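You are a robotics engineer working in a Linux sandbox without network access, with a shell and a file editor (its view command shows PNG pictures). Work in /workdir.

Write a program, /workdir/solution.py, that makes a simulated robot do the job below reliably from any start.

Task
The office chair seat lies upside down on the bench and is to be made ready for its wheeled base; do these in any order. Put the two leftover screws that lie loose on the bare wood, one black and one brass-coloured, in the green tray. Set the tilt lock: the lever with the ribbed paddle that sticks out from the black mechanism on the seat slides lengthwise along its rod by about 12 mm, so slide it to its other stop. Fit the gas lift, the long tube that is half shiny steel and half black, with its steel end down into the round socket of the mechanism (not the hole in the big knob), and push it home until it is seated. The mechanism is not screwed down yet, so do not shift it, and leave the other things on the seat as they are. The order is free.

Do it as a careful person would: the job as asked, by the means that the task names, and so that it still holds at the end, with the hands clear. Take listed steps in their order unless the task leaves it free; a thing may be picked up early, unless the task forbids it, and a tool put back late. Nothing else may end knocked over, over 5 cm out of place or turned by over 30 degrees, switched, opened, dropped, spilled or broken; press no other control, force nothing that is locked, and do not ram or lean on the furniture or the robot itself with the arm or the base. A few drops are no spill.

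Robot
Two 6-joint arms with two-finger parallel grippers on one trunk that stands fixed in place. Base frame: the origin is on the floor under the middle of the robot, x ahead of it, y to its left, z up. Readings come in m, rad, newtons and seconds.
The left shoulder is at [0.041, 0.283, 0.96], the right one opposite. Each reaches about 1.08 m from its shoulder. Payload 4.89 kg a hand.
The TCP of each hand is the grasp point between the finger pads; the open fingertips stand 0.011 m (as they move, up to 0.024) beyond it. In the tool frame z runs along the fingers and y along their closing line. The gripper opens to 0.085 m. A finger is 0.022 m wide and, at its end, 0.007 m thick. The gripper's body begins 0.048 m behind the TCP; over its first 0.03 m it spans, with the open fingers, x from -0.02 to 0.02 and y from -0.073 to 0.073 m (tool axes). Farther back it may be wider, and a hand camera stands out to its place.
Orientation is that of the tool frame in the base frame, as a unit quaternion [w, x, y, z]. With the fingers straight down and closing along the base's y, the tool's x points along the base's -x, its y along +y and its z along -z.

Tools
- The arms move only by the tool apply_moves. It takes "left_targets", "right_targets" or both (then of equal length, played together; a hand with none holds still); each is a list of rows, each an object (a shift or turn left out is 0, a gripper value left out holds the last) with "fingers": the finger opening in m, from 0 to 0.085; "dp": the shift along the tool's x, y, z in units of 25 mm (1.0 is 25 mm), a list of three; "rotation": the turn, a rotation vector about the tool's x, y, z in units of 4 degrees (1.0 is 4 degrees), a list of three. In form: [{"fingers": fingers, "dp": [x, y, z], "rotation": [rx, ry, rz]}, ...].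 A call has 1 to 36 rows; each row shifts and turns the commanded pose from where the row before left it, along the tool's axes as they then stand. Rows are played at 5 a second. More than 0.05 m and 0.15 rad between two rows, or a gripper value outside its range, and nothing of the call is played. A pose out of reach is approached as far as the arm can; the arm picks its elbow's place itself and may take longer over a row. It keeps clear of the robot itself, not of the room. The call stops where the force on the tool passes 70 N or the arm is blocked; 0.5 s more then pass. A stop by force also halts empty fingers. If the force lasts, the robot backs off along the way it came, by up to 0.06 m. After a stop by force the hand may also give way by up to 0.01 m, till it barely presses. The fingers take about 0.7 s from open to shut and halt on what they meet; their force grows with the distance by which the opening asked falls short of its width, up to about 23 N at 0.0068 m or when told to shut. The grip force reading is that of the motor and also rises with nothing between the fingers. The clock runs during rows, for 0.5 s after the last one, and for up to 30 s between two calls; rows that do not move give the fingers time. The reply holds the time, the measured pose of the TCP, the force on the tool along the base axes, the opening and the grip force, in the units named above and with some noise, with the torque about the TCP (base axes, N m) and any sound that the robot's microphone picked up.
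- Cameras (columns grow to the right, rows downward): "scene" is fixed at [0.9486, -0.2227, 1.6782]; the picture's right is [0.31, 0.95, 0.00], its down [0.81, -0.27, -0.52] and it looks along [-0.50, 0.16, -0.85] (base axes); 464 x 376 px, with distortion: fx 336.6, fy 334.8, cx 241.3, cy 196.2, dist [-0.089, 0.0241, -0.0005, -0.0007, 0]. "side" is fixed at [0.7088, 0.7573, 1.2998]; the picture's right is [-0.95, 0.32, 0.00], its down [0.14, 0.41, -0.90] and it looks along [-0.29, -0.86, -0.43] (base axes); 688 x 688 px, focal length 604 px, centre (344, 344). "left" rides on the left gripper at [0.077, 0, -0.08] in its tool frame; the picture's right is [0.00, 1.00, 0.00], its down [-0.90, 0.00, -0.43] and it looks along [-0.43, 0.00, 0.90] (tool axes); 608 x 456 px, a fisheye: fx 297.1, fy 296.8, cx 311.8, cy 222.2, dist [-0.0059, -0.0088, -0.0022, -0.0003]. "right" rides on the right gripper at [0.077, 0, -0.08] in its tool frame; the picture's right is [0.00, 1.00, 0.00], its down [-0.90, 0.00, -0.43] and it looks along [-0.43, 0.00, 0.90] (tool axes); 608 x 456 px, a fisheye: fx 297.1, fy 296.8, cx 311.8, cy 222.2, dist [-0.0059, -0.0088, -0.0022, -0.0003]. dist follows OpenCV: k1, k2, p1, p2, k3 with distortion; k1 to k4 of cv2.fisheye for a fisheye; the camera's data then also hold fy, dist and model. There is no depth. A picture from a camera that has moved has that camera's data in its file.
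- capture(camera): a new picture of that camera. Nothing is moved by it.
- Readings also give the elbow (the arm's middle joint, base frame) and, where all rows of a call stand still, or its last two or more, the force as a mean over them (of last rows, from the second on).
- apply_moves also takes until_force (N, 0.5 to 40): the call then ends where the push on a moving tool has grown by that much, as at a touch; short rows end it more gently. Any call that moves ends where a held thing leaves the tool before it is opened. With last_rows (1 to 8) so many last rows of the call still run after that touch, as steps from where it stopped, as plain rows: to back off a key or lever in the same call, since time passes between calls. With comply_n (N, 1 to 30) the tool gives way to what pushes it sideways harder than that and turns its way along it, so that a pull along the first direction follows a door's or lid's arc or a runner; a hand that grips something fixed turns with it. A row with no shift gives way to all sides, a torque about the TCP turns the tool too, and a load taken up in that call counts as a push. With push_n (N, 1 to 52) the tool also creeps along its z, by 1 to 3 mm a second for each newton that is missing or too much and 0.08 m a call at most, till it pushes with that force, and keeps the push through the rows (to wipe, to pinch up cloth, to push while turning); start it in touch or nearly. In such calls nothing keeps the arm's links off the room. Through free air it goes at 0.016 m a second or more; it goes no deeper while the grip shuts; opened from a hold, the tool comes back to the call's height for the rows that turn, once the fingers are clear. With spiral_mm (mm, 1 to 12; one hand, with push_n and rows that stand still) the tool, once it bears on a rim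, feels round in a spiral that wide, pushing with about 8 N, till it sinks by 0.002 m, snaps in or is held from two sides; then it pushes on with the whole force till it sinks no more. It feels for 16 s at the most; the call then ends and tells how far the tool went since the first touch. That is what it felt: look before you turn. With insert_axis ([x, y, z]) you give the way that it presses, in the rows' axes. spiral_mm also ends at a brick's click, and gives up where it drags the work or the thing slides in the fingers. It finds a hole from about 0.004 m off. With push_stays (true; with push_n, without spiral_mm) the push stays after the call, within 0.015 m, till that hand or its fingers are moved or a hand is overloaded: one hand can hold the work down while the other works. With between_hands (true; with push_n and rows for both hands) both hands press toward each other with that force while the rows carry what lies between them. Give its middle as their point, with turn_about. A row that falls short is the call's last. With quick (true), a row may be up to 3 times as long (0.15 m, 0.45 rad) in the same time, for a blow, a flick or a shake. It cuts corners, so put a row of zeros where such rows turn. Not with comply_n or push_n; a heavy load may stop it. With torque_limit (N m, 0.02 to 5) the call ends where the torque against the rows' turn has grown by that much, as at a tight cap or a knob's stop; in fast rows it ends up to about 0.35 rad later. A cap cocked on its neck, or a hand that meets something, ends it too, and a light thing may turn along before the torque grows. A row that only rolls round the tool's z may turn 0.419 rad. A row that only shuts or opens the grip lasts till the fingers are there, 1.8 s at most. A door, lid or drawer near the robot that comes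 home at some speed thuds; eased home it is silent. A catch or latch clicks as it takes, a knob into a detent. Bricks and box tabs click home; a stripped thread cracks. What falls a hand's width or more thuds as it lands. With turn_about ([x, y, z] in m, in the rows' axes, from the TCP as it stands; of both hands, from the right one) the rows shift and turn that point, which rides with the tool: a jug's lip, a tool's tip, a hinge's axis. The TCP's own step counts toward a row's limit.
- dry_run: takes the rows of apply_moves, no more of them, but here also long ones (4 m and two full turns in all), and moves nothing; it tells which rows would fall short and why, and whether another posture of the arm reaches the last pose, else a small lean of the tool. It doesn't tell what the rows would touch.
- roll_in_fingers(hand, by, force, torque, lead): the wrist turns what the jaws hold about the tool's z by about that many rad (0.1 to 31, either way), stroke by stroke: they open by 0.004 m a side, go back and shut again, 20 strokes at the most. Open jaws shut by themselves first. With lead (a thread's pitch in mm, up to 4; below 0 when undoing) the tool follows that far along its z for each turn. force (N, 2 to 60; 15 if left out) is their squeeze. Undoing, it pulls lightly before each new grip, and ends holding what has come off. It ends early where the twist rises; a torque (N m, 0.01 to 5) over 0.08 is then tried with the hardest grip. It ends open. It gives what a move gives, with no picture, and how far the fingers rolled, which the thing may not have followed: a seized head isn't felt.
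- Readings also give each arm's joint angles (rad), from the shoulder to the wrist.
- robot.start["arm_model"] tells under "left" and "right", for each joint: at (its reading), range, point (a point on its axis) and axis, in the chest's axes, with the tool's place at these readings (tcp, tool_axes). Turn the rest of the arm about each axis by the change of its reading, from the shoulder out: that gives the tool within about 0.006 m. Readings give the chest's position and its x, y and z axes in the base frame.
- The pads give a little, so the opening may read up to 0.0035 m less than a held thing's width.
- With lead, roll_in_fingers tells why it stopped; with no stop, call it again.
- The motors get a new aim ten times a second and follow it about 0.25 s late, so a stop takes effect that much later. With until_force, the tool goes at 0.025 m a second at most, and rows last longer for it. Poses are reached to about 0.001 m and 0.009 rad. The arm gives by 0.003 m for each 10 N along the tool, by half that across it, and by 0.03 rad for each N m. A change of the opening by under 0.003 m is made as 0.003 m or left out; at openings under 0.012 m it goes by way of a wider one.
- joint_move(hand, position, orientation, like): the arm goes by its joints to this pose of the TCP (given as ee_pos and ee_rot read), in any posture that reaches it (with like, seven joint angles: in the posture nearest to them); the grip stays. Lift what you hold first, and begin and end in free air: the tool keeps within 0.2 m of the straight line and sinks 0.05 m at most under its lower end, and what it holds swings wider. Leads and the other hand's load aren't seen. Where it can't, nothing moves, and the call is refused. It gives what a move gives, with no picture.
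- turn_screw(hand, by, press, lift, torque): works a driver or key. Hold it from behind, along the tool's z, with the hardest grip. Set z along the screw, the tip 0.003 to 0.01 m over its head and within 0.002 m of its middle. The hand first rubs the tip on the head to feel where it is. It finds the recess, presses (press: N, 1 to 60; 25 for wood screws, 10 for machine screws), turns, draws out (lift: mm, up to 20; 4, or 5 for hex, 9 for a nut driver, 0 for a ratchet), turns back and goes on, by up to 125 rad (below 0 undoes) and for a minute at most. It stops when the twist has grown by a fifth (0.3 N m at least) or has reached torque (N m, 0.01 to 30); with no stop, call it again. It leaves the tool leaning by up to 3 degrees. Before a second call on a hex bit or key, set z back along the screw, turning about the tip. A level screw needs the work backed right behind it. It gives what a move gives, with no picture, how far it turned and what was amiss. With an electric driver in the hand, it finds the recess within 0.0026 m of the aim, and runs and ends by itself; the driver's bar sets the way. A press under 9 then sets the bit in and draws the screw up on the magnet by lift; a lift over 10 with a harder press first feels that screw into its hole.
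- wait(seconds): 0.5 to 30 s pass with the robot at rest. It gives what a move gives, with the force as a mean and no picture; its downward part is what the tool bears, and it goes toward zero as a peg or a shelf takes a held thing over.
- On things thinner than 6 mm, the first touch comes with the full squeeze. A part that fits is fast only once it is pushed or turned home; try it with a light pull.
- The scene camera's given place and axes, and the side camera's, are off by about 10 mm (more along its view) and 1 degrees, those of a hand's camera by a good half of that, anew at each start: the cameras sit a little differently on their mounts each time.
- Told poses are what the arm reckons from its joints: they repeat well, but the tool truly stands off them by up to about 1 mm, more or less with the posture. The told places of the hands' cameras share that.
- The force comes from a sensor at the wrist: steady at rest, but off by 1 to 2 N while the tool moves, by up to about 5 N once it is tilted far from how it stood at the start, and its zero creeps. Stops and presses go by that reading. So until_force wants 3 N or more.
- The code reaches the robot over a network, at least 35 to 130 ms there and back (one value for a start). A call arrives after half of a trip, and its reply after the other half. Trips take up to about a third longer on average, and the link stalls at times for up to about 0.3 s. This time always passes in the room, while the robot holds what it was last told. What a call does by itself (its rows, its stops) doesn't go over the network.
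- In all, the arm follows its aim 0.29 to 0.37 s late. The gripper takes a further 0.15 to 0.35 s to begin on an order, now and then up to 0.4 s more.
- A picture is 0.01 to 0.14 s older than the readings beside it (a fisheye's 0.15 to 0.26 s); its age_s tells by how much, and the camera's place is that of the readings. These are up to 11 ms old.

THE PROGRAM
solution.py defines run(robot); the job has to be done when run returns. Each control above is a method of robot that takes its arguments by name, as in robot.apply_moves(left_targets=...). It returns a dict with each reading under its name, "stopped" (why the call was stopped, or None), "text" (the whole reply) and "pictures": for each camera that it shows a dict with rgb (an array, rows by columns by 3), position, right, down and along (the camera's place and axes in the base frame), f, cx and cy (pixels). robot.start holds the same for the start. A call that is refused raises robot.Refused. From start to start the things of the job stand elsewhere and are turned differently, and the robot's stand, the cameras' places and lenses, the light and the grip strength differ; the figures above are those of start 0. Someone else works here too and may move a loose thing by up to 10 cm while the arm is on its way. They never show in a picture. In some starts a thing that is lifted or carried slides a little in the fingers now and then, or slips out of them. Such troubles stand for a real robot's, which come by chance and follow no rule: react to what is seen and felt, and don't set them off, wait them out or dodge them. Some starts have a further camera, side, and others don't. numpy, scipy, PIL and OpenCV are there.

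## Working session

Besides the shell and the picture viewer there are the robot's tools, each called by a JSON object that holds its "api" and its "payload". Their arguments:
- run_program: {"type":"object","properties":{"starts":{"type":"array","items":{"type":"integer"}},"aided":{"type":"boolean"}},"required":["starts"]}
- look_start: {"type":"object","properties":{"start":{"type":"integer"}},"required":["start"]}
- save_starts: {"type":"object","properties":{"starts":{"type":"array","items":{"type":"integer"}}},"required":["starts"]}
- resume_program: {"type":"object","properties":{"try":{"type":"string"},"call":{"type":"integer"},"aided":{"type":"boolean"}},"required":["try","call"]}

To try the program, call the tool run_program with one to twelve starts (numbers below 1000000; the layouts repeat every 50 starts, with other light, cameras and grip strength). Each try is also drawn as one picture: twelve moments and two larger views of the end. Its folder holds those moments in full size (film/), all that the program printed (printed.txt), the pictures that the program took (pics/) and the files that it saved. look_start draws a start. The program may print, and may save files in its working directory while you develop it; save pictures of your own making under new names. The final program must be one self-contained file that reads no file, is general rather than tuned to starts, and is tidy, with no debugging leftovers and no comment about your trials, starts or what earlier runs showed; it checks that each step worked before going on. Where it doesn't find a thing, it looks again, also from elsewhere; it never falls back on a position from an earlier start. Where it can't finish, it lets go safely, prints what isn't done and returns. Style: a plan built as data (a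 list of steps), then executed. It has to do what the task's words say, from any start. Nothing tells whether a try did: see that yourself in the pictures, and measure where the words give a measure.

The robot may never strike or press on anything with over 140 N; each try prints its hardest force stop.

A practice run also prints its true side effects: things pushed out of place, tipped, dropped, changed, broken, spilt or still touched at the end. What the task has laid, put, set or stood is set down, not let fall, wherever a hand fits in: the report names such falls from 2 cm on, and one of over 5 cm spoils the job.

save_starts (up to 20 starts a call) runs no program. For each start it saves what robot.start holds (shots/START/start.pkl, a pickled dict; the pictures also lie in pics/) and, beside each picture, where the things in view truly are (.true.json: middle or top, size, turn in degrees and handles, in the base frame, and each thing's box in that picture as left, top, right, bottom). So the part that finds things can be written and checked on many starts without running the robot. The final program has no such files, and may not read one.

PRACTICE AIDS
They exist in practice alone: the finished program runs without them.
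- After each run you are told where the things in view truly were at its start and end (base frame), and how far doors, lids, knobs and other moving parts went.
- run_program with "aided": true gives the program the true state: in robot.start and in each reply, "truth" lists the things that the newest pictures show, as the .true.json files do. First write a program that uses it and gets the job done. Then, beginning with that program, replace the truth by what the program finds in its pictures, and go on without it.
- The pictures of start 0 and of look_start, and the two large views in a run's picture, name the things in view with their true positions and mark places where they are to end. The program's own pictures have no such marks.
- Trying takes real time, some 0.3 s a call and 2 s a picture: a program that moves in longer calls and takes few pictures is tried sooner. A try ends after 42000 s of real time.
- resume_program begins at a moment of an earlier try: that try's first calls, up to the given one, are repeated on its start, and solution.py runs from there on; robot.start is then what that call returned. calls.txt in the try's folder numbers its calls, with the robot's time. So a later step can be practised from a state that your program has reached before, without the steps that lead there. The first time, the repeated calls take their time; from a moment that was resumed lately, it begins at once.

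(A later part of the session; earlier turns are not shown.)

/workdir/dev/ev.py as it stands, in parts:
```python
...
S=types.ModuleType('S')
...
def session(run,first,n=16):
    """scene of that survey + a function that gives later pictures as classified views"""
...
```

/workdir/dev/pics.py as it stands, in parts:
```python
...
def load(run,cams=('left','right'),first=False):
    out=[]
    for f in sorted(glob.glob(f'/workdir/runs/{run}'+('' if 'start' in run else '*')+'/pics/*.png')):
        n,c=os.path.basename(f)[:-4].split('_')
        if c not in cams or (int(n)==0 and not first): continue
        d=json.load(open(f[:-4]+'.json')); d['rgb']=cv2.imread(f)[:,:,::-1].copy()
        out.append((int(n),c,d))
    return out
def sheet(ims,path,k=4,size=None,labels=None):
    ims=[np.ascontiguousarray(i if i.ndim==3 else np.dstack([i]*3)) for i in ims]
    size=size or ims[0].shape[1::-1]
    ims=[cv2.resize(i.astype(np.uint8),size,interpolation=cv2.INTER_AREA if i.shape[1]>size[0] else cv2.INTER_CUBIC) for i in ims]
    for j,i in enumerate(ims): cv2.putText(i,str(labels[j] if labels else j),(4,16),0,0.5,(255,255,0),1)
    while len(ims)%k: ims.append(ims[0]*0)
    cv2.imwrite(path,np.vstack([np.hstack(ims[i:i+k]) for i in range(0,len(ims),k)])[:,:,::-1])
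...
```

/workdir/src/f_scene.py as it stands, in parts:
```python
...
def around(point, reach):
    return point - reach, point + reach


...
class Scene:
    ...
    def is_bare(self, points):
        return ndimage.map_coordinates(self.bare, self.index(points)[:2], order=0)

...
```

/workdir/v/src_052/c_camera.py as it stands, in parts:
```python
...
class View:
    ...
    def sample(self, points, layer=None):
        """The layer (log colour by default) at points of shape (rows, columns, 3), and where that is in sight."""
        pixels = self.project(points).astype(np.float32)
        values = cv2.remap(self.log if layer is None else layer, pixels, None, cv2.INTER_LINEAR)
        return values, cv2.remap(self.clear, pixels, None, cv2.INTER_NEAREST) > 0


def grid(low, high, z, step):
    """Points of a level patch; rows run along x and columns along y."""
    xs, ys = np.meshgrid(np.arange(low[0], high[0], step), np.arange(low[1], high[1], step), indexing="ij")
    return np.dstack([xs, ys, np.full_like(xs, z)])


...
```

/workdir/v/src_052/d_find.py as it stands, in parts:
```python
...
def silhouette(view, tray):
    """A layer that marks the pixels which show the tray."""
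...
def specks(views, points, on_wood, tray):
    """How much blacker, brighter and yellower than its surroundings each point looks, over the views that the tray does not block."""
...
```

{"api": "run_program", "payload": {"starts": [3,11,10,14,2,28,1,4,5]}}

```text
start 3: the program ran to its end; ended at 292 s after 151 calls; force stops 0; side effects: none; picture: runs/054_start3/film.png
truly, at the start (base frame, m): extra long blackened cross-head screw middle [0.515, -0.085, 0.754], turned -90.0 degrees; green parts tray middle [0.396, -0.143, 0.762], turned 91.0 degrees; brass-coloured cross-head screw middle [0.61, 0.169, 0.764], turned 20.0 degrees; tilt housing middle [0.882, -0.103, 0.856], turned to -0.0 degrees (shut 0.0, open 14.0); gas lift middle [0.585, 0.216, 0.775], turned 90.0 degrees; gas lift sleeve middle [0.729, 0.216, 0.775], turned to 0.0 degrees (shut 0.0, open 360.0); scrap of clear wrapping film middle [0.666, -0.275, 0.83], its own corners [[0.646, -0.238, 0.825], [0.636, -0.307, 0.825], [0.685, -0.309, 0.825], [0.694, -0.251, 0.825]], 87% lying open; sliding end of the gas lift middle [0.78, 0.216, 0.775], slid to 0.0005 (shut 0.0, open 0.085); black screwdriver middle [0.743, -0.22, 0.838], turned -147.0 degrees; cross-head screw middle [0.808, 0.09, 0.815], turned -90.0 degrees; cross-head screw middle [0.715, -0.315, 0.815], turned -90.0 degrees; tilt tension knob middle [0.84, -0.097, 0.911], turned to 360.0 degrees (shut 0.0, open 1080.0); long cross-head screw middle [0.756, -0.058, 0.829], turned -37.0 degrees; cross-head screw middle [0.859, 0.013, 0.829], turned 62.0 degrees; washer middle [0.769, -0.099, 0.826], turned -90.0 degrees; cross-head screw middle [0.754, -0.081, 0.829], turned -62.0 degrees
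truly, at the end (base frame, m): extra long blackened cross-head screw middle [0.363, -0.122, 0.758], turned 20.0 degrees; green parts tray middle [0.363, -0.144, 0.762], turned 92.0 degrees; brass-coloured cross-head screw middle [0.61, 0.169, 0.764], turned 20.0 degrees; tilt housing middle [0.882, -0.103, 0.856], turned to -0.0 degrees (shut 0.0, open 14.0); scrap of clear wrapping film middle [0.666, -0.275, 0.83], its own corners [[0.646, -0.238, 0.825], [0.636, -0.307, 0.825], [0.685, -0.309, 0.825], [0.694, -0.251, 0.825]], 87% lying open; right bench drawer middle [0.485, 0.029, 0.623], slid to 0.0 (shut 0.0, open 0.33); cross-head screw middle [0.613, 0.55, 0.758], turned -82.0 degrees; cross-head screw middle [0.624, 0.524, 0.758], turned 174.0 degrees; cross-head screw middle [0.618, 0.574, 0.758], turned -126.0 degrees; cross-head screw middle [0.613, 0.592, 0.758], turned -114.0 degrees; red screw tray middle [0.63, 0.56, 0.762], turned -90.0 degrees; black screwdriver middle [0.743, -0.22, 0.838], turned -147.0 degrees; cross-head screw middle [0.642, 0.568, 0.758], turned 140.0 degrees; cross-head screw middle [0.651, 0.527, 0.758], turned -54.0 degrees; gas lift release pin middle [0.436, 0.216, 0.775], slid to -0.0 (shut 0.0, open 0.007); washer middle [0.618, 0.679, 0.755], turned -90.0 degrees
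truly, parts that move: tilt housing turns from 0 (shut) to 14 (open) degrees: -0 at the start, -0 to -0 on the way, -0 at the end; gas lift sleeve turns from 0 (shut) to 360 (open) degrees: 0 at the start, 0 to 0 on the way, 0 at the end; sliding end of the gas lift slides from 0 (shut) to 85 (open) mm: 0.5 at the start, 0.5 to 0.5 on the way, 0.5 at the end; tilt tension knob turns from 0 (shut) to 1080 (open) degrees: 360 at the start, 360 to 360 on the way, 360 at the end; height lever turns from 0 (shut) to 25 (open) degrees: -0 at the start, -0 to -0 on the way, -0 at the end; tilt lock slide of the height lever slides from 0 (shut) to 12 (open) mm: 0 at the start, 0 to 0 on the way, 0 at the end; front right plate thread slides from 0 (shut) to 0 (open) mm: -0 at the start, -0 to -0 on the way, -0 at the end; gas lift release pin slides from 0 (shut) to 7 (open) mm: -0 at the start, -0 to -0 on the way, -0 at the end
staged at tray, skew 0
black: the black screw is no longer where it was
black: no hand fitted around the black screw
True

start 11: the program ran to its end; ended at 253 s after 130 calls; force stops 0; side effects: none; picture: runs/054_start11/film.png
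truly, at the start (base frame, m): extra long blackened cross-head screw middle [0.465, -0.085, 0.754], turned -90.0 degrees; green parts tray middle [0.283, -0.283, 0.762], turned 82.0 degrees; brass-coloured cross-head screw middle [0.433, -0.12, 0.764], turned -45.0 degrees; tilt housing middle [0.832, -0.103, 0.856], turned to -0.0 degrees (shut 0.0, open 14.0); scrap of clear wrapping film middle [0.616, -0.275, 0.83], its own corners [[0.596, -0.238, 0.825], [0.586, -0.307, 0.825], [0.635, -0.309, 0.825], [0.644, -0.251, 0.825]], 87% lying open; cross-head screw middle [0.665, -0.315, 0.815], turned -90.0 degrees; left front armrest thread middle [0.625, 0.1, 0.79], slid to -0.0 (shut 0.0, open 0.0); black screwdriver middle [0.693, -0.22, 0.838], turned -147.0 degrees; long cross-head screw middle [0.706, -0.058, 0.829], turned -37.0 degrees; cross-head screw middle [0.799, -0.324, 0.815], turned -90.0 degrees; cross-head screw middle [0.704, -0.081, 0.829], turned -62.0 degrees; tilt tension knob middle [0.79, -0.097, 0.911], turned to 360.0 degrees (shut 0.0, open 1080.0); cross-head screw middle [0.758, 0.09, 0.815], turned -90.0 degrees; cross-head screw middle [0.715, -0.087, 0.829], turned -78.0 degrees; height lever middle [0.874, -0.315, 0.87], turned to -0.0 degrees (shut 0.0, open 25.0); gas lift middle [0.535, 0.216, 0.775], turned 90.0 degrees
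truly, at the end (base frame, m): extra long blackened cross-head screw middle [0.285, -0.267, 0.758], turned 107.0 degrees; green parts tray middle [0.283, -0.286, 0.762], turned 83.0 degrees; brass-coloured cross-head screw middle [0.433, -0.12, 0.764], turned -45.0 degrees; tilt housing middle [0.832, -0.103, 0.856], turned to -0.0 degrees (shut 0.0, open 14.0); cross-head screw middle [0.563, 0.55, 0.758], turned -82.0 degrees; cross-head screw middle [0.574, 0.524, 0.758], turned 174.0 degrees; cross-head screw middle [0.568, 0.574, 0.758], turned -126.0 degrees; cross-head screw middle [0.563, 0.592, 0.758], turned -114.0 degrees; red screw tray middle [0.58, 0.56, 0.762], turned -90.0 degrees; scrap of clear wrapping film middle [0.616, -0.275, 0.83], its own corners [[0.596, -0.238, 0.825], [0.586, -0.307, 0.825], [0.635, -0.309, 0.825], [0.644, -0.251, 0.825]], 87% lying open; cross-head screw middle [0.592, 0.568, 0.758], turned 140.0 degrees; cross-head screw middle [0.601, 0.527, 0.758], turned -54.0 degrees; washer middle [0.568, 0.679, 0.755], turned -90.0 degrees; washer middle [0.592, 0.678, 0.755], turned -90.0 degrees; washer middle [0.563, 0.706, 0.755], turned -90.0 degrees; screw-in key middle [0.69, 0.632, 0.791], slid to -0.0 (shut 0.0, open 0.003)
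truly, parts that move: tilt housing turns from 0 (shut) to 14 (open) degrees: -0 at the start, -0 to -0 on the way, -0 at the end; left front armrest thread slides from 0 (shut) to 0 (open) mm: -0 at the start, -0 to -0 on the way, -0 at the end; tilt tension knob turns from 0 (shut) to 1080 (open) degrees: 360 at the start, 360 to 360 on the way, 360 at the end; height lever turns from 0 (shut) to 25 (open) degrees: -0 at the start, -0 to -0 on the way, -0 at the end; gas lift sleeve turns from 0 (shut) to 360 (open) degrees: 0 at the start, 0 to 0 on the way, 0 at the end; sliding end of the gas lift slides from 0 (shut) to 85 (open) mm: 0.5 at the start, 0.5 to 0.5 on the way, 0.5 at the end; tilt lock slide of the height lever slides from 0 (shut) to 12 (open) mm: 0 at the start, 0 to 0 on the way, 0 at the end; front right plate thread slides from 0 (shut) to 0 (open) mm: -0 at the start, -0 to -0 on the way, -0 at the end
staged at tray, skew 0
black: no hand fitted around the black screw
True

start 10: the program ran to its end; ended at 363 s after 184 calls; force stops 0; side effects: none; picture: runs/054_start10/film.png
truly, at the start (base frame, m): extra long blackened cross-head screw middle [0.465, -0.085, 0.754], turned -90.0 degrees; green parts tray middle [0.303, -0.258, 0.762], turned 124.0 degrees; brass-coloured cross-head screw middle [0.319, 0.137, 0.764], turned -111.0 degrees; tilt housing middle [0.832, -0.103, 0.856], turned to -0.0 degrees (shut 0.0, open 14.0); scrap of clear wrapping film middle [0.616, -0.275, 0.83], its own corners [[0.596, -0.238, 0.825], [0.586, -0.307, 0.825], [0.635, -0.309, 0.825], [0.644, -0.251, 0.825]], 87% lying open; cross-head screw middle [0.665, -0.315, 0.815], turned -90.0 degrees; black screwdriver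 middle [0.693, -0.22, 0.838], turned -147.0 degrees; cross-head screw middle [0.799, -0.324, 0.815], turned -90.0 degrees; height lever middle [0.874, -0.315, 0.87], turned to -0.0 degrees (shut 0.0, open 25.0); left front armrest thread middle [0.625, 0.1, 0.79], slid to -0.0 (shut 0.0, open 0.0); gas lift middle [0.535, 0.216, 0.775], turned 90.0 degrees; tilt tension knob middle [0.79, -0.097, 0.911], turned to 360.0 degrees (shut 0.0, open 1080.0); cross-head screw middle [0.758, 0.09, 0.815], turned -90.0 degrees; washer middle [0.719, -0.099, 0.826], turned -90.0 degrees; gas lift sleeve middle [0.679, 0.216, 0.775], turned to 0.0 degrees (shut 0.0, open 360.0); cross-head screw middle [0.715, -0.087, 0.829], turned -78.0 degrees
truly, at the end (base frame, m): extra long blackened cross-head screw middle [0.345, -0.226, 0.754], turned -151.0 degrees; green parts tray middle [0.303, -0.258, 0.762], turned 124.0 degrees; brass-coloured cross-head screw middle [0.319, 0.137, 0.764], turned -111.0 degrees; tilt housing middle [0.832, -0.103, 0.856], turned to -0.0 degrees (shut 0.0, open 14.0); scrap of clear wrapping film middle [0.616, -0.275, 0.83], its own corners [[0.596, -0.238, 0.825], [0.586, -0.307, 0.825], [0.635, -0.309, 0.825], [0.644, -0.251, 0.825]], 87% lying open; cross-head screw middle [0.563, 0.55, 0.758], turned -82.0 degrees; cross-head screw middle [0.574, 0.524, 0.758], turned 174.0 degrees; cross-head screw middle [0.568, 0.574, 0.758], turned -126.0 degrees; cross-head screw middle [0.563, 0.592, 0.758], turned -114.0 degrees; red screw tray middle [0.58, 0.56, 0.762], turned -90.0 degrees; cross-head screw middle [0.592, 0.568, 0.758], turned 140.0 degrees; cross-head screw middle [0.601, 0.527, 0.758], turned -54.0 degrees; black screwdriver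 middle [0.693, -0.22, 0.838], turned -147.0 degrees; cross-head screw middle [0.665, -0.315, 0.815], turned -90.0 degrees; washer middle [0.568, 0.679, 0.755], turned -90.0 degrees; washer middle [0.592, 0.678, 0.755], turned -90.0 degrees
truly, parts that move: tilt housing turns from 0 (shut) to 14 (open) degrees: -0 at the start, -0 to -0 on the way, -0 at the end; height lever turns from 0 (shut) to 25 (open) degrees: -0 at the start, -0 to -0 on the way, -0 at the end; left front armrest thread slides from 0 (shut) to 0 (open) mm: -0 at the start, -0 to -0 on the way, -0 at the end; tilt tension knob turns from 0 (shut) to 1080 (open) degrees: 360 at the start, 360 to 360 on the way, 360 at the end; gas lift sleeve turns from 0 (shut) to 360 (open) degrees: 0 at the start, 0 to 0 on the way, 0 at the end; front right plate thread slides from 0 (shut) to 0 (open) mm: -0 at the start, -0 to -0 on the way, -0 at the end; gas lift release pin slides from 0 (shut) to 7 (open) mm: -0 at the start, -0 to -0 on the way, -0 at the end; right bench drawer slides from 0 (shut) to 330 (open) mm: 0 at the start, 0 to 0 on the way, 0 at the end
staged at tray, skew 15
black: the black screw is no longer where it was
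black: the black screw is no longer where it was
black: the black screw is no longer where it was
black: the black screw is no longer where it was
black: the black screw is no longer where it was
False

start 14: the program ran to its end; ended at 244 s after 130 calls; force stops 0; side effects: none; picture: runs/054_start14/film.png
truly, at the start (base frame, m): extra long blackened cross-head screw middle [0.465, 0.015, 0.754], turned -90.0 degrees; green parts tray middle [0.403, -0.106, 0.762], turned -113.0 degrees; brass-coloured cross-head screw middle [0.509, -0.071, 0.764], turned 140.0 degrees; tilt housing middle [0.832, -0.003, 0.856], turned to -0.0 degrees (shut 0.0, open 14.0); long cross-head screw middle [0.706, 0.042, 0.829], turned -37.0 degrees; tilt tension knob middle [0.79, 0.003, 0.911], turned to 360.0 degrees (shut 0.0, open 1080.0); cross-head screw middle [0.704, 0.019, 0.829], turned -62.0 degrees; cross-head screw middle [0.758, 0.19, 0.815], turned -90.0 degrees; cross-head screw middle [0.715, 0.013, 0.829], turned -78.0 degrees; scrap of clear wrapping film middle [0.616, -0.175, 0.83], its own corners [[0.596, -0.138, 0.825], [0.586, -0.207, 0.825], [0.635, -0.209, 0.825], [0.644, -0.151, 0.825]], 87% lying open; washer middle [0.719, 0.001, 0.826], turned -90.0 degrees; cross-head screw middle [0.809, 0.113, 0.829], turned 62.0 degrees; cross-head screw middle [0.804, 0.092, 0.829], turned 18.0 degrees; cross-head screw middle [0.665, -0.215, 0.815], turned -90.0 degrees; cross-head screw middle [0.823, 0.09, 0.829], turned -11.0 degrees; black screwdriver middle [0.693, -0.12, 0.838], turned -147.0 degrees
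truly, at the end (base frame, m): extra long blackened cross-head screw middle [0.41, -0.089, 0.758], turned -123.0 degrees; green parts tray middle [0.402, -0.107, 0.762], turned -114.0 degrees; brass-coloured cross-head screw middle [0.509, -0.071, 0.764], turned 140.0 degrees; tilt housing middle [0.832, -0.003, 0.856], turned to -0.0 degrees (shut 0.0, open 14.0); scrap of clear wrapping film middle [0.616, -0.175, 0.83], its own corners [[0.596, -0.138, 0.825], [0.586, -0.207, 0.825], [0.635, -0.209, 0.825], [0.644, -0.151, 0.825]], 87% lying open; black screwdriver middle [0.693, -0.12, 0.838], turned -147.0 degrees; cross-head screw middle [0.704, 0.019, 0.829], turned -62.0 degrees; cross-head screw middle [0.574, 0.624, 0.758], turned 174.0 degrees; cross-head screw middle [0.715, 0.013, 0.829], turned -78.0 degrees; long cross-head screw middle [0.706, 0.042, 0.829], turned -37.0 degrees; cross-head screw middle [0.563, 0.65, 0.758], turned -82.0 degrees; cross-head screw middle [0.601, 0.627, 0.758], turned -54.0 degrees; cross-head screw middle [0.568, 0.674, 0.758], turned -126.0 degrees; red screw tray middle [0.58, 0.66, 0.762], turned -90.0 degrees; gas lift middle [0.535, 0.316, 0.775], turned 90.0 degrees; cross-head screw middle [0.592, 0.668, 0.758], turned 140.0 degrees
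truly, parts that move: tilt housing turns from 0 (shut) to 14 (open) degrees: -0 at the start, -0 to -0 on the way, -0 at the end; tilt tension knob turns from 0 (shut) to 1080 (open) degrees: 360 at the start, 360 to 360 on the way, 360 at the end; gas lift sleeve turns from 0 (shut) to 360 (open) degrees: 0 at the start, 0 to 0 on the way, 0 at the end; height lever turns from 0 (shut) to 25 (open) degrees: -0 at the start, -0 to -0 on the way, -0 at the end; left front armrest thread slides from 0 (shut) to 0 (open) mm: -0 at the start, -0 to -0 on the way, -0 at the end; gas lift release pin slides from 0 (shut) to 7 (open) mm: -0 at the start, -0 to -0 on the way, -0 at the end; right bench drawer slides from 0 (shut) to 330 (open) mm: 0 at the start, 0 to 0 on the way, 0 at the end; front left plate thread slides from 0 (shut) to 0 (open) mm: -0 at the start, -0 to -0 on the way, -0 at the end
staged at tray, skew 15
black: no hand fitted around the black screw
True

start 2: the program ran to its end; ended at 305 s after 159 calls; force stops 0; side effects: none; picture: runs/054_start2/film.png
truly, at the start (base frame, m): extra long blackened cross-head screw middle [0.515, -0.035, 0.754], turned -90.0 degrees; green parts tray middle [0.335, -0.119, 0.762], turned 105.0 degrees; brass-coloured cross-head screw middle [0.538, 0.224, 0.764], turned -10.0 degrees; tilt housing middle [0.882, -0.053, 0.856], turned to -0.0 degrees (shut 0.0, open 14.0); scrap of clear wrapping film middle [0.666, -0.225, 0.83], its own corners [[0.646, -0.188, 0.825], [0.636, -0.257, 0.825], [0.685, -0.259, 0.825], [0.694, -0.201, 0.825]], 87% lying open; cross-head screw middle [0.715, -0.265, 0.815], turned -90.0 degrees; black screwdriver middle [0.743, -0.17, 0.838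], turned -147.0 degrees; gas lift middle [0.585, 0.266, 0.775], turned 90.0 degrees; height lever middle [0.924, -0.265, 0.87], turned to -0.0 degrees (shut 0.0, open 25.0); tilt tension knob middle [0.84, -0.047, 0.911], turned to 360.0 degrees (shut 0.0, open 1080.0); gas lift sleeve middle [0.729, 0.266, 0.775], turned to 0.0 degrees (shut 0.0, open 360.0); washer middle [0.769, -0.049, 0.826], turned -90.0 degrees; cross-head screw middle [0.765, -0.037, 0.829], turned -78.0 degrees; cross-head screw middle [0.754, -0.031, 0.829], turned -62.0 degrees; cross-head screw middle [0.808, 0.14, 0.815], turned -90.0 degrees
truly, at the end (base frame, m): extra long blackened cross-head screw middle [0.329, -0.1, 0.758], turned 109.0 degrees; green parts tray middle [0.334, -0.12, 0.762], turned 106.0 degrees; brass-coloured cross-head screw middle [0.538, 0.224, 0.764], turned -10.0 degrees; tilt housing middle [0.882, -0.053, 0.856], turned to -0.0 degrees (shut 0.0, open 14.0); scrap of clear wrapping film middle [0.666, -0.225, 0.83], its own corners [[0.646, -0.188, 0.825], [0.636, -0.257, 0.825], [0.685, -0.259, 0.825], [0.694, -0.201, 0.825]], 87% lying open; cross-head screw middle [0.624, 0.574, 0.758], turned 174.0 degrees; cross-head screw middle [0.613, 0.6, 0.758], turned -82.0 degrees; cross-head screw middle [0.618, 0.624, 0.758], turned -126.0 degrees; red screw tray middle [0.63, 0.61, 0.762], turned -90.0 degrees; cross-head screw middle [0.613, 0.642, 0.758], turned -114.0 degrees; right bench drawer middle [0.485, 0.079, 0.623], slid to 0.0 (shut 0.0, open 0.33); cross-head screw middle [0.651, 0.577, 0.758], turned -54.0 degrees; cross-head screw middle [0.642, 0.618, 0.758], turned 140.0 degrees; black screwdriver middle [0.743, -0.17, 0.838], turned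 -147.0 degrees; gas lift middle [0.585, 0.266, 0.775], turned 90.0 degrees; washer middle [0.618, 0.729, 0.755], turned -90.0 degrees
truly, parts that move: tilt housing turns from 0 (shut) to 14 (open) degrees: -0 at the start, -0 to -0 on the way, -0 at the end; height lever turns from 0 (shut) to 25 (open) degrees: -0 at the start, -0 to -0 on the way, -0 at the end; tilt tension knob turns from 0 (shut) to 1080 (open) degrees: 360 at the start, 360 to 360 on the way, 360 at the end; gas lift sleeve turns from 0 (shut) to 360 (open) degrees: 0 at the start, 0 to 0 on the way, 0 at the end; gas lift release pin slides from 0 (shut) to 7 (open) mm: -0 at the start, -0 to -0 on the way, -0 at the end; left front armrest thread slides from 0 (shut) to 0 (open) mm: -0 at the start, -0 to -0 on the way, -0 at the end; right bench drawer slides from 0 (shut) to 330 (open) mm: 0 at the start, 0 to 0 on the way, 0 at the end; tilt lock slide of the height lever slides from 0 (shut) to 12 (open) mm: 0 at the start, 0 to 0 on the way, 0 at the end
staged at tray, skew 30
black: the black screw is no longer where it was
black: no hand fitted around the black screw
True

start 28: the program ran to its end; ended at 246 s after 130 calls; force stops 0; side effects: none; picture: runs/054_start28/film.png
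truly, at the start (base frame, m): extra long blackened cross-head screw middle [0.515, -0.085, 0.754], turned -90.0 degrees; green parts tray middle [0.443, -0.282, 0.762], turned -33.0 degrees; brass-coloured cross-head screw middle [0.387, -0.144, 0.764], turned 72.0 degrees; tilt housing middle [0.882, -0.103, 0.856], turned to -0.0 degrees (shut 0.0, open 14.0); scrap of clear wrapping film middle [0.666, -0.275, 0.83], its own corners [[0.646, -0.238, 0.825], [0.636, -0.306, 0.825], [0.685, -0.309, 0.825], [0.694, -0.25, 0.825]], 87% lying open; cross-head screw middle [0.715, -0.315, 0.815], turned -90.0 degrees; gas lift middle [0.585, 0.216, 0.775], turned 90.0 degrees; black screwdriver middle [0.743, -0.22, 0.838], turned -147.0 degrees; gas lift release pin middle [0.436, 0.216, 0.775], slid to -0.0 (shut 0.0, open 0.007); long cross-head screw middle [0.756, -0.058, 0.829], turned -37.0 degrees; cross-head screw middle [0.754, -0.081, 0.829], turned -62.0 degrees; cross-head screw middle [0.808, 0.09, 0.815], turned -90.0 degrees; cross-head screw middle [0.765, -0.087, 0.829], turned -77.0 degrees; tilt tension knob middle [0.84, -0.096, 0.911], turned to 360.0 degrees (shut 0.0, open 1080.0); gas lift sleeve middle [0.729, 0.216, 0.775], turned to 0.0 degrees (shut 0.0, open 360.0); washer middle [0.769, -0.099, 0.826], turned -90.0 degrees
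truly, at the end (base frame, m): extra long blackened cross-head screw middle [0.426, -0.272, 0.758], turned 151.0 degrees; green parts tray middle [0.443, -0.282, 0.762], turned -33.0 degrees; brass-coloured cross-head screw middle [0.387, -0.144, 0.764], turned 72.0 degrees; tilt housing middle [0.882, -0.103, 0.856], turned to -0.0 degrees (shut 0.0, open 14.0); scrap of clear wrapping film middle [0.666, -0.275, 0.83], its own corners [[0.646, -0.238, 0.825], [0.636, -0.306, 0.825], [0.685, -0.309, 0.825], [0.694, -0.25, 0.825]], 87% lying open; cross-head screw middle [0.715, -0.315, 0.815], turned -90.0 degrees; black screwdriver middle [0.743, -0.22, 0.838], turned -147.0 degrees; cross-head screw middle [0.613, 0.55, 0.758], turned -82.0 degrees; cross-head screw middle [0.623, 0.525, 0.758], turned 174.0 degrees; cross-head screw middle [0.618, 0.574, 0.758], turned -126.0 degrees; cross-head screw middle [0.613, 0.592, 0.758], turned -114.0 degrees; red screw tray middle [0.63, 0.56, 0.762], turned -90.0 degrees; cross-head screw middle [0.642, 0.569, 0.758], turned 140.0 degrees; cross-head screw middle [0.651, 0.527, 0.758], turned -54.0 degrees; cross-head screw middle [0.754, -0.081, 0.829], turned -62.0 degrees; washer middle [0.769, -0.099, 0.826], turned -90.0 degrees
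truly, parts that move: tilt housing turns from 0 (shut) to 14 (open) degrees: -0 at the start, -0 to -0 on the way, -0 at the end; gas lift release pin slides from 0 (shut) to 7 (open) mm: -0 at the start, -0 to -0 on the way, -0 at the end; tilt tension knob turns from 0 (shut) to 1080 (open) degrees: 360 at the start, 360 to 360 on the way, 360 at the end; gas lift sleeve turns from 0 (shut) to 360 (open) degrees: 0 at the start, 0 to 0 on the way, 0 at the end; sliding end of the gas lift slides from 0 (shut) to 85 (open) mm: 0.5 at the start, 0.5 to 0.5 on the way, 0.5 at the end; height lever turns from 0 (shut) to 25 (open) degrees: -0 at the start, -0 to -0 on the way, -0 at the end; tilt lock slide of the height lever slides from 0 (shut) to 12 (open) mm: 0 at the start, 0 to 0 on the way, 0 at the end; front right plate thread slides from 0 (shut) to 0 (open) mm: -0 at the start, -0 to -0 on the way, -0 at the end
staged at tray, skew 30
black: no hand fitted around the black screw
True

start 1: the program crashed; ended at 74 s after 38 calls; force stops 0; side effects: none; picture: runs/054_start1/film.png
truly, at the start (base frame, m): extra long blackened cross-head screw middle [0.415, -0.035, 0.754], turned -90.0 degrees; green parts tray middle [0.283, -0.118, 0.762], turned -13.0 degrees; brass-coloured cross-head screw middle [0.434, 0.139, 0.764], turned -128.0 degrees; tilt housing middle [0.782, -0.053, 0.856], turned to -0.0 degrees (shut 0.0, open 14.0); cross-head screw middle [0.615, -0.265, 0.815], turned -90.0 degrees; scrap of clear wrapping film middle [0.566, -0.225, 0.83], its own corners [[0.546, -0.188, 0.825], [0.536, -0.257, 0.825], [0.585, -0.259, 0.825], [0.594, -0.201, 0.825]], 87% lying open; cross-head screw middle [0.749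, -0.274, 0.815], turned -90.0 degrees; height lever middle [0.824, -0.265, 0.87], turned to -0.0 degrees (shut 0.0, open 25.0); black screwdriver middle [0.643, -0.17, 0.838], turned -147.0 degrees; left front armrest thread middle [0.575, 0.15, 0.79], slid to -0.0 (shut 0.0, open 0.0); tilt tension knob middle [0.74, -0.047, 0.911], turned to 360.0 degrees (shut 0.0, open 1080.0); cross-head screw middle [0.708, 0.14, 0.815], turned -90.0 degrees; long cross-head screw middle [0.656, -0.008, 0.829], turned -37.0 degrees; gas lift middle [0.485, 0.266, 0.775], turned 90.0 degrees; cross-head screw middle [0.654, -0.031, 0.829], turned -62.0 degrees; cross-head screw middle [0.665, -0.037, 0.829], turned -78.0 degrees
truly, at the end (base frame, m): extra long blackened cross-head screw middle [0.414, -0.038, 0.754], turned 129.0 degrees; green parts tray middle [0.283, -0.118, 0.762], turned -13.0 degrees; brass-coloured cross-head screw middle [0.434, 0.139, 0.764], turned -128.0 degrees; tilt housing middle [0.782, -0.053, 0.856], turned to -0.0 degrees (shut 0.0, open 14.0); black screwdriver middle [0.643, -0.17, 0.838], turned -147.0 degrees; cross-head screw middle [0.654, -0.031, 0.829], turned -62.0 degrees; scrap of clear wrapping film middle [0.566, -0.225, 0.83], its own corners [[0.546, -0.188, 0.825], [0.536, -0.257, 0.825], [0.585, -0.259, 0.825], [0.594, -0.201, 0.825]], 87% lying open; long cross-head screw middle [0.656, -0.008, 0.829], turned -37.0 degrees; cross-head screw middle [0.665, -0.037, 0.829], turned -78.0 degrees; left front armrest thread middle [0.575, 0.15, 0.79], slid to -0.0 (shut 0.0, open 0.0); washer middle [0.669, -0.049, 0.826], turned -90.0 degrees; cross-head screw middle [0.615, -0.265, 0.815], turned -90.0 degrees; gas lift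 middle [0.485, 0.266, 0.775], turned 90.0 degrees; gas lift release pin middle [0.336, 0.266, 0.775], slid to -0.0 (shut 0.0, open 0.007); tilt tension knob middle [0.74, -0.047, 0.911], turned to 360.0 degrees (shut 0.0, open 1080.0); cross-head screw middle [0.524, 0.574, 0.758], turned 174.0 degrees
truly, parts that move: tilt housing turns from 0 (shut) to 14 (open) degrees: -0 at the start, -0 to -0 on the way, -0 at the end; height lever turns from 0 (shut) to 25 (open) degrees: -0 at the start, -0 to -0 on the way, -0 at the end; left front armrest thread slides from 0 (shut) to 0 (open) mm: -0 at the start, -0 to -0 on the way, -0 at the end; tilt tension knob turns from 0 (shut) to 1080 (open) degrees: 360 at the start, 360 to 360 on the way, 360 at the end; gas lift sleeve turns from 0 (shut) to 360 (open) degrees: 0 at the start, 0 to 0 on the way, 0 at the end; sliding end of the gas lift slides from 0 (shut) to 85 (open) mm: 0.5 at the start, 0.5 to 0.5 on the way, 0.5 at the end; right rear armrest thread slides from 0 (shut) to 0 (open) mm: -0 at the start, -0 to -0 on the way, -0 at the end; rear right plate thread slides from 0 (shut) to 0 (open) mm: -0 at the start, -0 to -0 on the way, -0 at the end
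Traceback (most recent call last):
  File "solution.py", line 1543, in run
    arms.go(hand, (p + UP * 0.11, r), (q + UP * 0.08, tool(yaw)), (q, tool(yaw)), stride=0.02)
    ~~~~~~~^^^^^^^^^^^^^^^^^^^^^^^^^^^^^^^^^^^^^^^^^^^^^^^^^^^^^^^^^^^^^^^^^^^^^^^^^^^^^^^^^^^
  File "solution.py", line 150, in go
    raise Trouble(f"the {hand} hand did not get to {np.round(path[-1][0], 3)} ({hindrance})")
<run_path>.Trouble: the right hand did not get to [ 0.298 -0.056  0.803] (stopped in row 5 (right hand): the held thing left the tool; the commanded pose is now the measured one)

start 4: the program crashed; ended at 74 s after 36 calls; force stops 0; side effects: none; picture: runs/054_start4/film.png
truly, at the start (base frame, m): extra long blackened cross-head screw middle [0.465, -0.035, 0.754], turned -90.0 degrees; green parts tray middle [0.355, -0.235, 0.762], turned -107.0 degrees; brass-coloured cross-head screw middle [0.486, 0.034, 0.764], turned -101.0 degrees; tilt housing middle [0.832, -0.053, 0.856], turned to -0.0 degrees (shut 0.0, open 14.0); scrap of clear wrapping film middle [0.616, -0.225, 0.83], its own corners [[0.596, -0.188, 0.825], [0.586, -0.257, 0.825], [0.635, -0.259, 0.825], [0.644, -0.201, 0.825]], 87% lying open; cross-head screw middle [0.665, -0.265, 0.815], turned -90.0 degrees; gas lift middle [0.535, 0.266, 0.775], turned 90.0 degrees; gas lift release pin middle [0.386, 0.266, 0.775], slid to -0.0 (shut 0.0, open 0.007); gas lift sleeve middle [0.679, 0.266, 0.775], turned to 0.0 degrees (shut 0.0, open 360.0); cross-head screw middle [0.758, 0.14, 0.815], turned -90.0 degrees; black screwdriver middle [0.693, -0.17, 0.838], turned -147.0 degrees; long cross-head screw middle [0.706, -0.008, 0.829], turned -37.0 degrees; cross-head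 screw middle [0.704, -0.031, 0.829], turned -62.0 degrees; tilt tension knob middle [0.79, -0.047, 0.911], turned to 360.0 degrees (shut 0.0, open 1080.0); cross-head screw middle [0.715, -0.037, 0.829], turned -78.0 degrees; height lever middle [0.874, -0.265, 0.87], turned to -0.0 degrees (shut 0.0, open 25.0)
truly, at the end (base frame, m): extra long blackened cross-head screw middle [0.432, -0.09, 0.754], turned 53.0 degrees; green parts tray middle [0.355, -0.235, 0.762], turned -107.0 degrees; brass-coloured cross-head screw middle [0.486, 0.034, 0.764], turned -101.0 degrees; tilt lock slide of the height lever middle [0.892, -0.01, 0.861], slid to 0.0 (shut 0.0, open 0.012); tilt housing middle [0.832, -0.053, 0.856], turned to -0.0 degrees (shut 0.0, open 14.0); black screwdriver middle [0.693, -0.17, 0.838], turned -147.0 degrees; cross-head screw middle [0.704, -0.031, 0.829], turned -62.0 degrees; long cross-head screw middle [0.706, -0.008, 0.829], turned -37.0 degrees; scrap of clear wrapping film middle [0.616, -0.225, 0.83], its own corners [[0.596, -0.188, 0.825], [0.586, -0.257, 0.825], [0.635, -0.259, 0.825], [0.644, -0.201, 0.825]], 87% lying open; cross-head screw middle [0.715, -0.037, 0.829], turned -78.0 degrees; washer middle [0.719, -0.049, 0.826], turned -90.0 degrees; left front armrest thread middle [0.625, 0.15, 0.79], slid to -0.0 (shut 0.0, open 0.0); cross-head screw middle [0.563, 0.6, 0.758], turned -82.0 degrees; cross-head screw middle [0.574, 0.574, 0.758], turned 174.0 degrees; cross-head screw middle [0.568, 0.624, 0.758], turned -126.0 degrees; red screw tray middle [0.58, 0.61, 0.762], turned -90.0 degrees
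truly, parts that move: tilt housing turns from 0 (shut) to 14 (open) degrees: -0 at the start, -0 to -0 on the way, -0 at the end; gas lift release pin slides from 0 (shut) to 7 (open) mm: -0 at the start, -0 to -0 on the way, -0 at the end; gas lift sleeve turns from 0 (shut) to 360 (open) degrees: 0 at the start, 0 to 0 on the way, 0 at the end; tilt tension knob turns from 0 (shut) to 1080 (open) degrees: 360 at the start, 360 to 360 on the way, 360 at the end; height lever turns from 0 (shut) to 25 (open) degrees: -0 at the start, -0 to -0 on the way, -0 at the end; tilt lock slide of the height lever slides from 0 (shut) to 12 (open) mm: 0 at the start, 0 to 0 on the way, 0 at the end; left front armrest thread slides from 0 (shut) to 0 (open) mm: -0 at the start, -0 to -0 on the way, -0 at the end; right bench drawer slides from 0 (shut) to 330 (open) mm: 0 at the start, 0 to 0 on the way, 0 at the end
Traceback (most recent call last):
  File "solution.py", line 1557, in run
    arms.go(hand, (p + UP * 0.13, r), (back + UP * 0.13, rq), (back + UP * 0.03, rq), (q + UP * 0.003, rq), stride=0.015)
    ~~~~~~~^^^^^^^^^^^^^^^^^^^^^^^^^^^^^^^^^^^^^^^^^^^^^^^^^^^^^^^^^^^^^^^^^^^^^^^^^^^^^^^^^^^^^^^^^^^^^^^^^^^^^^^^^^^^^^
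  File "solution.py", line 150, in go
    raise Trouble(f"the {hand} hand did not get to {np.round(path[-1][0], 3)} ({hindrance})")
<run_path>.Trouble: the right hand did not get to [ 0.536 -0.035  0.78 ] (stopped in row 10 (right hand): the held thing left the tool; the commanded pose is now the measured one)

start 5: the program crashed; ended at 77 s after 36 calls; force stops 0; side effects: none; picture: runs/054_start5/film.png
truly, at the start (base frame, m): extra long blackened cross-head screw middle [0.465, -0.035, 0.754], turned -90.0 degrees; green parts tray middle [0.327, -0.025, 0.762], turned -176.0 degrees; brass-coloured cross-head screw middle [0.526, -0.051, 0.764], turned 29.0 degrees; tilt housing middle [0.832, -0.053, 0.856], turned to -0.0 degrees (shut 0.0, open 14.0); scrap of clear wrapping film middle [0.616, -0.225, 0.83], its own corners [[0.596, -0.188, 0.825], [0.586, -0.257, 0.825], [0.635, -0.259, 0.825], [0.644, -0.201, 0.825]], 87% lying open; gas lift middle [0.535, 0.266, 0.775], turned 90.0 degrees; long cross-head screw middle [0.706, -0.008, 0.829], turned -37.0 degrees; cross-head screw middle [0.665, -0.265, 0.815], turned -90.0 degrees; cross-head screw middle [0.758, 0.14, 0.815], turned -90.0 degrees; cross-head screw middle [0.704, -0.031, 0.829], turned -62.0 degrees; tilt tension knob middle [0.79, -0.047, 0.911], turned to 360.0 degrees (shut 0.0, open 1080.0); cross-head screw middle [0.715, -0.037, 0.829], turned -78.0 degrees; gas lift sleeve middle [0.679, 0.266, 0.775], turned to 0.0 degrees (shut 0.0, open 360.0); washer middle [0.719, -0.049, 0.826], turned -90.0 degrees; cross-head screw middle [0.809, 0.063, 0.829], turned 62.0 degrees; cross-head screw middle [0.804, 0.042, 0.829], turned 18.0 degrees
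truly, at the end (base frame, m): extra long blackened cross-head screw middle [0.448, -0.096, 0.754], turned -39.0 degrees; green parts tray middle [0.327, -0.025, 0.762], turned -176.0 degrees; brass-coloured cross-head screw middle [0.526, -0.051, 0.764], turned 29.0 degrees; tilt housing middle [0.832, -0.053, 0.856], turned to -0.0 degrees (shut 0.0, open 14.0); black screwdriver middle [0.693, -0.17, 0.838], turned -147.0 degrees; cross-head screw middle [0.704, -0.031, 0.829], turned -62.0 degrees; long cross-head screw middle [0.706, -0.008, 0.829], turned -37.0 degrees; scrap of clear wrapping film middle [0.616, -0.225, 0.83], its own corners [[0.596, -0.188, 0.825], [0.586, -0.257, 0.825], [0.635, -0.259, 0.825], [0.644, -0.201, 0.825]], 87% lying open; cross-head screw middle [0.715, -0.037, 0.829], turned -78.0 degrees; washer middle [0.719, -0.049, 0.826], turned -90.0 degrees; cross-head screw middle [0.563, 0.6, 0.758], turned -82.0 degrees; cross-head screw middle [0.574, 0.574, 0.758], turned 174.0 degrees; cross-head screw middle [0.568, 0.624, 0.758], turned -126.0 degrees; red screw tray middle [0.58, 0.61, 0.762], turned -90.0 degrees; cross-head screw middle [0.563, 0.642, 0.758], turned -114.0 degrees; cross-head screw middle [0.601, 0.577, 0.758], turned -54.0 degrees
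truly, parts that move: tilt housing turns from 0 (shut) to 14 (open) degrees: -0 at the start, -0 to -0 on the way, -0 at the end; tilt tension knob turns from 0 (shut) to 1080 (open) degrees: 360 at the start, 360 to 360 on the way, 360 at the end; gas lift sleeve turns from 0 (shut) to 360 (open) degrees: 0 at the start, 0 to 0 on the way, 0 at the end; left front armrest thread slides from 0 (shut) to 0 (open) mm: -0 at the start, -0 to -0 on the way, -0 at the end; height lever turns from 0 (shut) to 25 (open) degrees: -0 at the start, -0 to -0 on the way, -0 at the end; gas lift release pin slides from 0 (shut) to 7 (open) mm: -0 at the start, -0 to -0 on the way, -0 at the end; right bench drawer slides from 0 (shut) to 330 (open) mm: 0 at the start, 0 to 0 on the way, 0 at the end; tilt lock slide of the height lever slides from 0 (shut) to 12 (open) mm: 0 at the start, 0 to 0 on the way, 0 at the end
Traceback (most recent call last):
  File "solution.py", line 1557, in run
    arms.go(hand, (p + UP * 0.13, r), (back + UP * 0.13, rq), (back + UP * 0.03, rq), (q + UP * 0.003, rq), stride=0.015)
    ~~~~~~~^^^^^^^^^^^^^^^^^^^^^^^^^^^^^^^^^^^^^^^^^^^^^^^^^^^^^^^^^^^^^^^^^^^^^^^^^^^^^^^^^^^^^^^^^^^^^^^^^^^^^^^^^^^^^^
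  File "solution.py", line 150, in go
    raise Trouble(f"the {hand} hand did not get to {np.round(path[-1][0], 3)} ({hindrance})")
<run_path>.Trouble: the right hand did not get to [ 0.524 -0.032  0.781] (stopped in row 22 (right hand): the held thing left the tool; the commanded pose is now the measured one)
```

```bash
cd /workdir && for s in 10 3 2 11 14 28; do echo "#### $s"; grep -E "^(scene|drag|close|gripped|push|TROUBLE)" runs/054_start$s/log.txt | sed -E 's/^scene [^{]*/scene /; s/brass:.*//' | cut -c1-170; done; ls runs/054_start10/pics/*.png | sed 's/.*\///' | tr '\n' ' ' | cut -c1-1500
```

```text
#### 10
scene {black:([0.464 -0.0855 0.7547] 18 False 0.7834) 
close black right 18 0 ([0.4646 -0.0849 0.7547] 18 False 0.8941) [0.6 0.6 0]
gripped 0.0056 [0.7 -0.3 -0.3242] [0.03 0.41 0.08]
scene {black:([0.3445 -0.2265 0.7546] 132 False 0.7449) 
drag (right 35 0)
close black right 35 0 ([0.3577 -0.2364 0.7546] 126 False 0.2484) [13.2 -9.9 0]
TROUBLE Trouble the black screw is no longer where it was
scene {black:([0.345 -0.2265 0.7549] 132 False 0.6773) 
drag (right 35 0)
push tray None
close black right 35 0 ([0.3554 -0.2336 0.7549] 132 False 0.2871) [10.4 -7.1 0]
TROUBLE Trouble the black screw is no longer where it was
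scene {black:([0.3455 -0.2265 0.7546] 132 False 0.6749) 
drag (right 35 0)
push tray None
close black right 35 0 ([0.358 -0.235 0.7546] 126 False 0.1918) [12.5 -8.5 0]
TROUBLE Trouble the black screw is no longer where it was
scene {black:([0.3445 -0.2265 0.7547] 132 False 0.732) 
drag (right 35 0)
push tray None
close black right 35 0 ([0.3542 -0.2315 0.7547] 126 False 0.2438) [9.7 -5 0]
TROUBLE Trouble the black screw is no longer where it was
scene {black:([0.345 -0.2265 0.7548] 132 False 0.6913) 
drag (right 35 0)
push tray None
close black right 35 0 ([0.3575 -0.2357 0.7548] 126 False 0.2361) [12.5 -9.2 0]
TROUBLE Trouble the black screw is no longer where it was
#### 3
scene {black:([0.515 -0.0845 0.7554] 18 False 0.7833) 
close black right 18 0 ([0.5149 -0.0846 0.7554] 18 False 0.8922) [-0.1 -0.1 0]
gripped 0.0058 [0.15 -0.05 -0.8176] [0.15 -0.08 -0.3]
scene {black:([0.4505 -0.1415 0.7553] 102 False 0.6837) 
drag (right 5 0)
close black right 5 0 ([0.4546 -0.1486 0.7553] 96 False 0.3853) [4.1 -7.1 0]
TROUBLE Trouble the black screw is no longer where it was
scene {black:([0.4505 -0.1415 0.7557] 102 False 0.7451) 
drag (right 5 0)
push tray (([0.3755 -0.1426 0.7882] [-0.9996 -0.0279 0 -0.0279 0.9996 0 0 0 -1]) [-0.9996 -0.0279 0])
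TROUBLE Trouble no hand fitted around the black screw
scene {black:([0.4505 -0.14 0.7554] 108 False 0.7936) 
close black right -72 0 ([0.4504 -0.1401 0.7554] 108 False 0.8744) [-0.1 -0.1 0]
gripped 0.0058 [0.25 0.05 -0.8858] [0.19 -0.24 -0.06]
#### 2
scene {black:([0.515 -0.035 0.7558] 18 False 0.7292) 
close black right 18 0 ([0.5142 -0.0344 0.7558] 18 False 0.8208) [-0.8 0.6 0]
gripped 0.0056 [0 0.1 -1.951] [-0.18 0.05 -0.15]
scene {black:([0.3905 -0.1055 0.7561] 132 False 0.6248) 
drag (right 15 0)
close black right 15 0 ([0.3974 -0.1119 0.7561] 132 False 0.4459) [6.9 -6.4 0]
TROUBLE Trouble the black screw is no longer where it was
scene {black:([0.389 -0.104 0.7553] 132 False 0.6553) 
drag (right 15 0)
push tray None
close black right 15 0 ([0.3896 -0.1041 0.7553] 132 False 0.4425) [0.6 -0.1 0]
gripped 0.0056 [0.4 0.35 -1.368] [-0.2 0.29 -0.23]
dragged 0.0056 [-1 0.02 -0.33]
TROUBLE Trouble no hand fitted around the black screw
scene {black:([0.44 -0.089 0.756] 18 False 0.7082) 
close black right 18 0 ([0.4406 -0.0884 0.756] 18 False 0.8036) [0.6 0.6 0]
gripped 0.0056 [-0.2 -1 -1.929] [-0.54 0.24 -0.06]
#### 11
scene {black:([0.4655 -0.0845 0.7546] 18 False 0.7396) 
close black right 18 0 ([0.4654 -0.0853 0.7546] 18 False 0.8169) [-0.1 -0.8 0]
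gripped 0.0057 [0.65 -0.3 -0.4661] [0.73 0.19 0.37]
scene {black:([0.293 -0.2105 0.755] 6 False 0.7084) 
drag (right 85 0)
close black right 85 0 ([0.2936 -0.2085 0.755] 6 False 0.3708) [0.6 2 0]
gripped 0.0389 [0.2 0.3 -0.7263] [-0.06 -0.01 0.99]
dragged 0.0389 [0.75 -1.11 0.19]
TROUBLE Trouble no hand fitted around the black screw
scene {black:([0.2975 -0.164 0.7546] 12 False 0.7119) 
close black right 12 15 ([0.2974 -0.1641 0.7546] 12 False 0.8005) [-0.1 -0.1 0]
gripped 0.0057 [0.427 0.3611 -0.3316] [-0.06 0.01 0.48]
#### 14
scene {black:([0.4645 0.0145 0.7551] 18 False 0.7465) 
close black right 18 0 ([0.4651 0.0151 0.7551] 18 False 0.8758) [0.6 0.6 0]
gripped 0.0058 [0.3 0.7 -0.417] [-0.21 0.59 -0.08]
scene {black:([0.4325 -0.038 0.7549] 168 False 0.7188) 
drag (right 65 0)
close black right 65 0 ([0.4366 -0.0367 0.7549] 168 False 0.3638) [4.1 1.3 0]
gripped 0.0384 [-0.05 0.25 0.1802] [0.61 1.01 2.36]
dragged 0.0384 [0.04 0.05 0.67]
TROUBLE Trouble no hand fitted around the black screw
scene {black:([0.453 0.0025 0.7545] 174 False 0.7707) 
close black right -6 0 ([0.4529 0.0031 0.7545] 174 False 0.8707) [-0.1 0.6 0]
gripped 0.0058 [0.15 0.2 0.0386] [0 0.6 0.01]
#### 28
scene {black:([0.515 -0.0845 0.7544] 18 False 0.778) 
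close black right 18 0 ([0.5149 -0.0846 0.7544] 18 False 0.906) [-0.1 -0.1 0]
gripped 0.0056 [0.85 -0.05 -0.3186] [0.35 0.09 0.61]
scene {black:([0.4715 -0.23 0.7547] 174 False 0.6945) 
drag (right 55 0)
close black right 55 0 ([0.4714 -0.2301 0.7547] 0 False 0.5215) [-0.1 -0.1 0]
gripped 0.0056 [0.55 -0.55 -0.5699] [-0.27 0.61 1.21]
dragged 0.0056 [-0.42 -0.74 -0.05]
TROUBLE Trouble no hand fitted around the black screw
scene {black:([0.502 -0.188 0.7544] 54 False 0.7896) 
close black right 54 0 ([0.5012 -0.1888 0.7544] 54 False 0.8938) [-0.8 -0.8 0]
gripped 0.0056 [1.5 1.9 -0.2326] [0.14 -0.14 0.2]
000_left.png 000_right.png 000_scene.png 000_side.png 002_left.png 003_right.png 006_left.png 007_right.png 009_left.png 010_right.png 013_left.png 014_right.png 017_left.png 018_right.png 020_left.png 021_right.png 024_left.png 025_right.png 027_left.png 028_right.png 033_right.png 051_left.png 052_right.png 054_left.png 055_right.png 058_left.png 059_right.png 061_left.png 062_right.png 065_left.png 066_right.png 068_left.png 069_right.png 072_left.png 073_right.png 075_left.png 076_right.png 081_right.png 085_left.png 086_right.png 088_left.png 089_right.png 092_left.png 093_right.png 095_left.png 096_right.png 099_left.png 100_right.png 102_left.png 103_right.png 105_left.png 106_right.png 109_left.png 110_right.png 115_right.png 118_left.png 119_right.png 122_left.png 123_right.png 125_left.png 126_right.png 128_left.png 129_right.png 132_left.png 133_right.png 135_left.png 136_right.png 138_left.png 139_right.png 141_left.png 142_right.png 147_right.png 150_left.png 151_right.png 153_left.png 154_right.png 157_left.png 158_right.png 160_left.png 161_right.png 163_left.png 164_right.png 166_left.png 167_right.png 170_left.png 171_right.png 173_left.png 174_right.png 179_right.png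 182_left.png 183_right.png 185_left.png 186_right.png 189_left.png 190_right.png 192_left.png 193_right.png 195_left.png 196_right.png 198_left.png 199_right.png 201_left.png 202_right.png 205_left.png 206_right.png 211_right.png 
```

```bash
cd /workdir && cat > dev/t1.py <<'E'
from ev import *
ims=[];labs=[]
for run in ('054_start10','054_start3','054_start2','054_start14'):
    nums=[p[0] for p in load(run)]
    first=[n for n in nums if n>33][0]; close=[n for n in nums if n>=first][16]
    sc,V,view=session(run,first); v=view(close); s=sc.screws['black']
    pts=S.grid(*S.around(s.at,0.05),s.at[2],0.0007)
    c,_=v.sample(pts,v.rgb); sil=v.sample(pts,S.silhouette(v,sc.tray))[0]
    dark=S.specks([v],pts,True,sc.tray)[0]
    bare=sc.is_bare(pts)
    g=lambda a: np.dstack([np.clip(a*255,0,255).astype(np.uint8)]*3)
    for im,l in ((c,'rgb'),(g(sil*0.5+0.3*bare),'hidden/bare'),(g(v.sample(pts,v.wood)[0]),'wood'),(g(dark),'dark')):
        ims.append(np.ascontiguousarray(im)); labs.append(run[4:]+' '+l)
sheet(ims,'/workdir/v/a.png',4,(290,290),labs)
E
dev/py dev/t1.py
```

```text
(no output)
```

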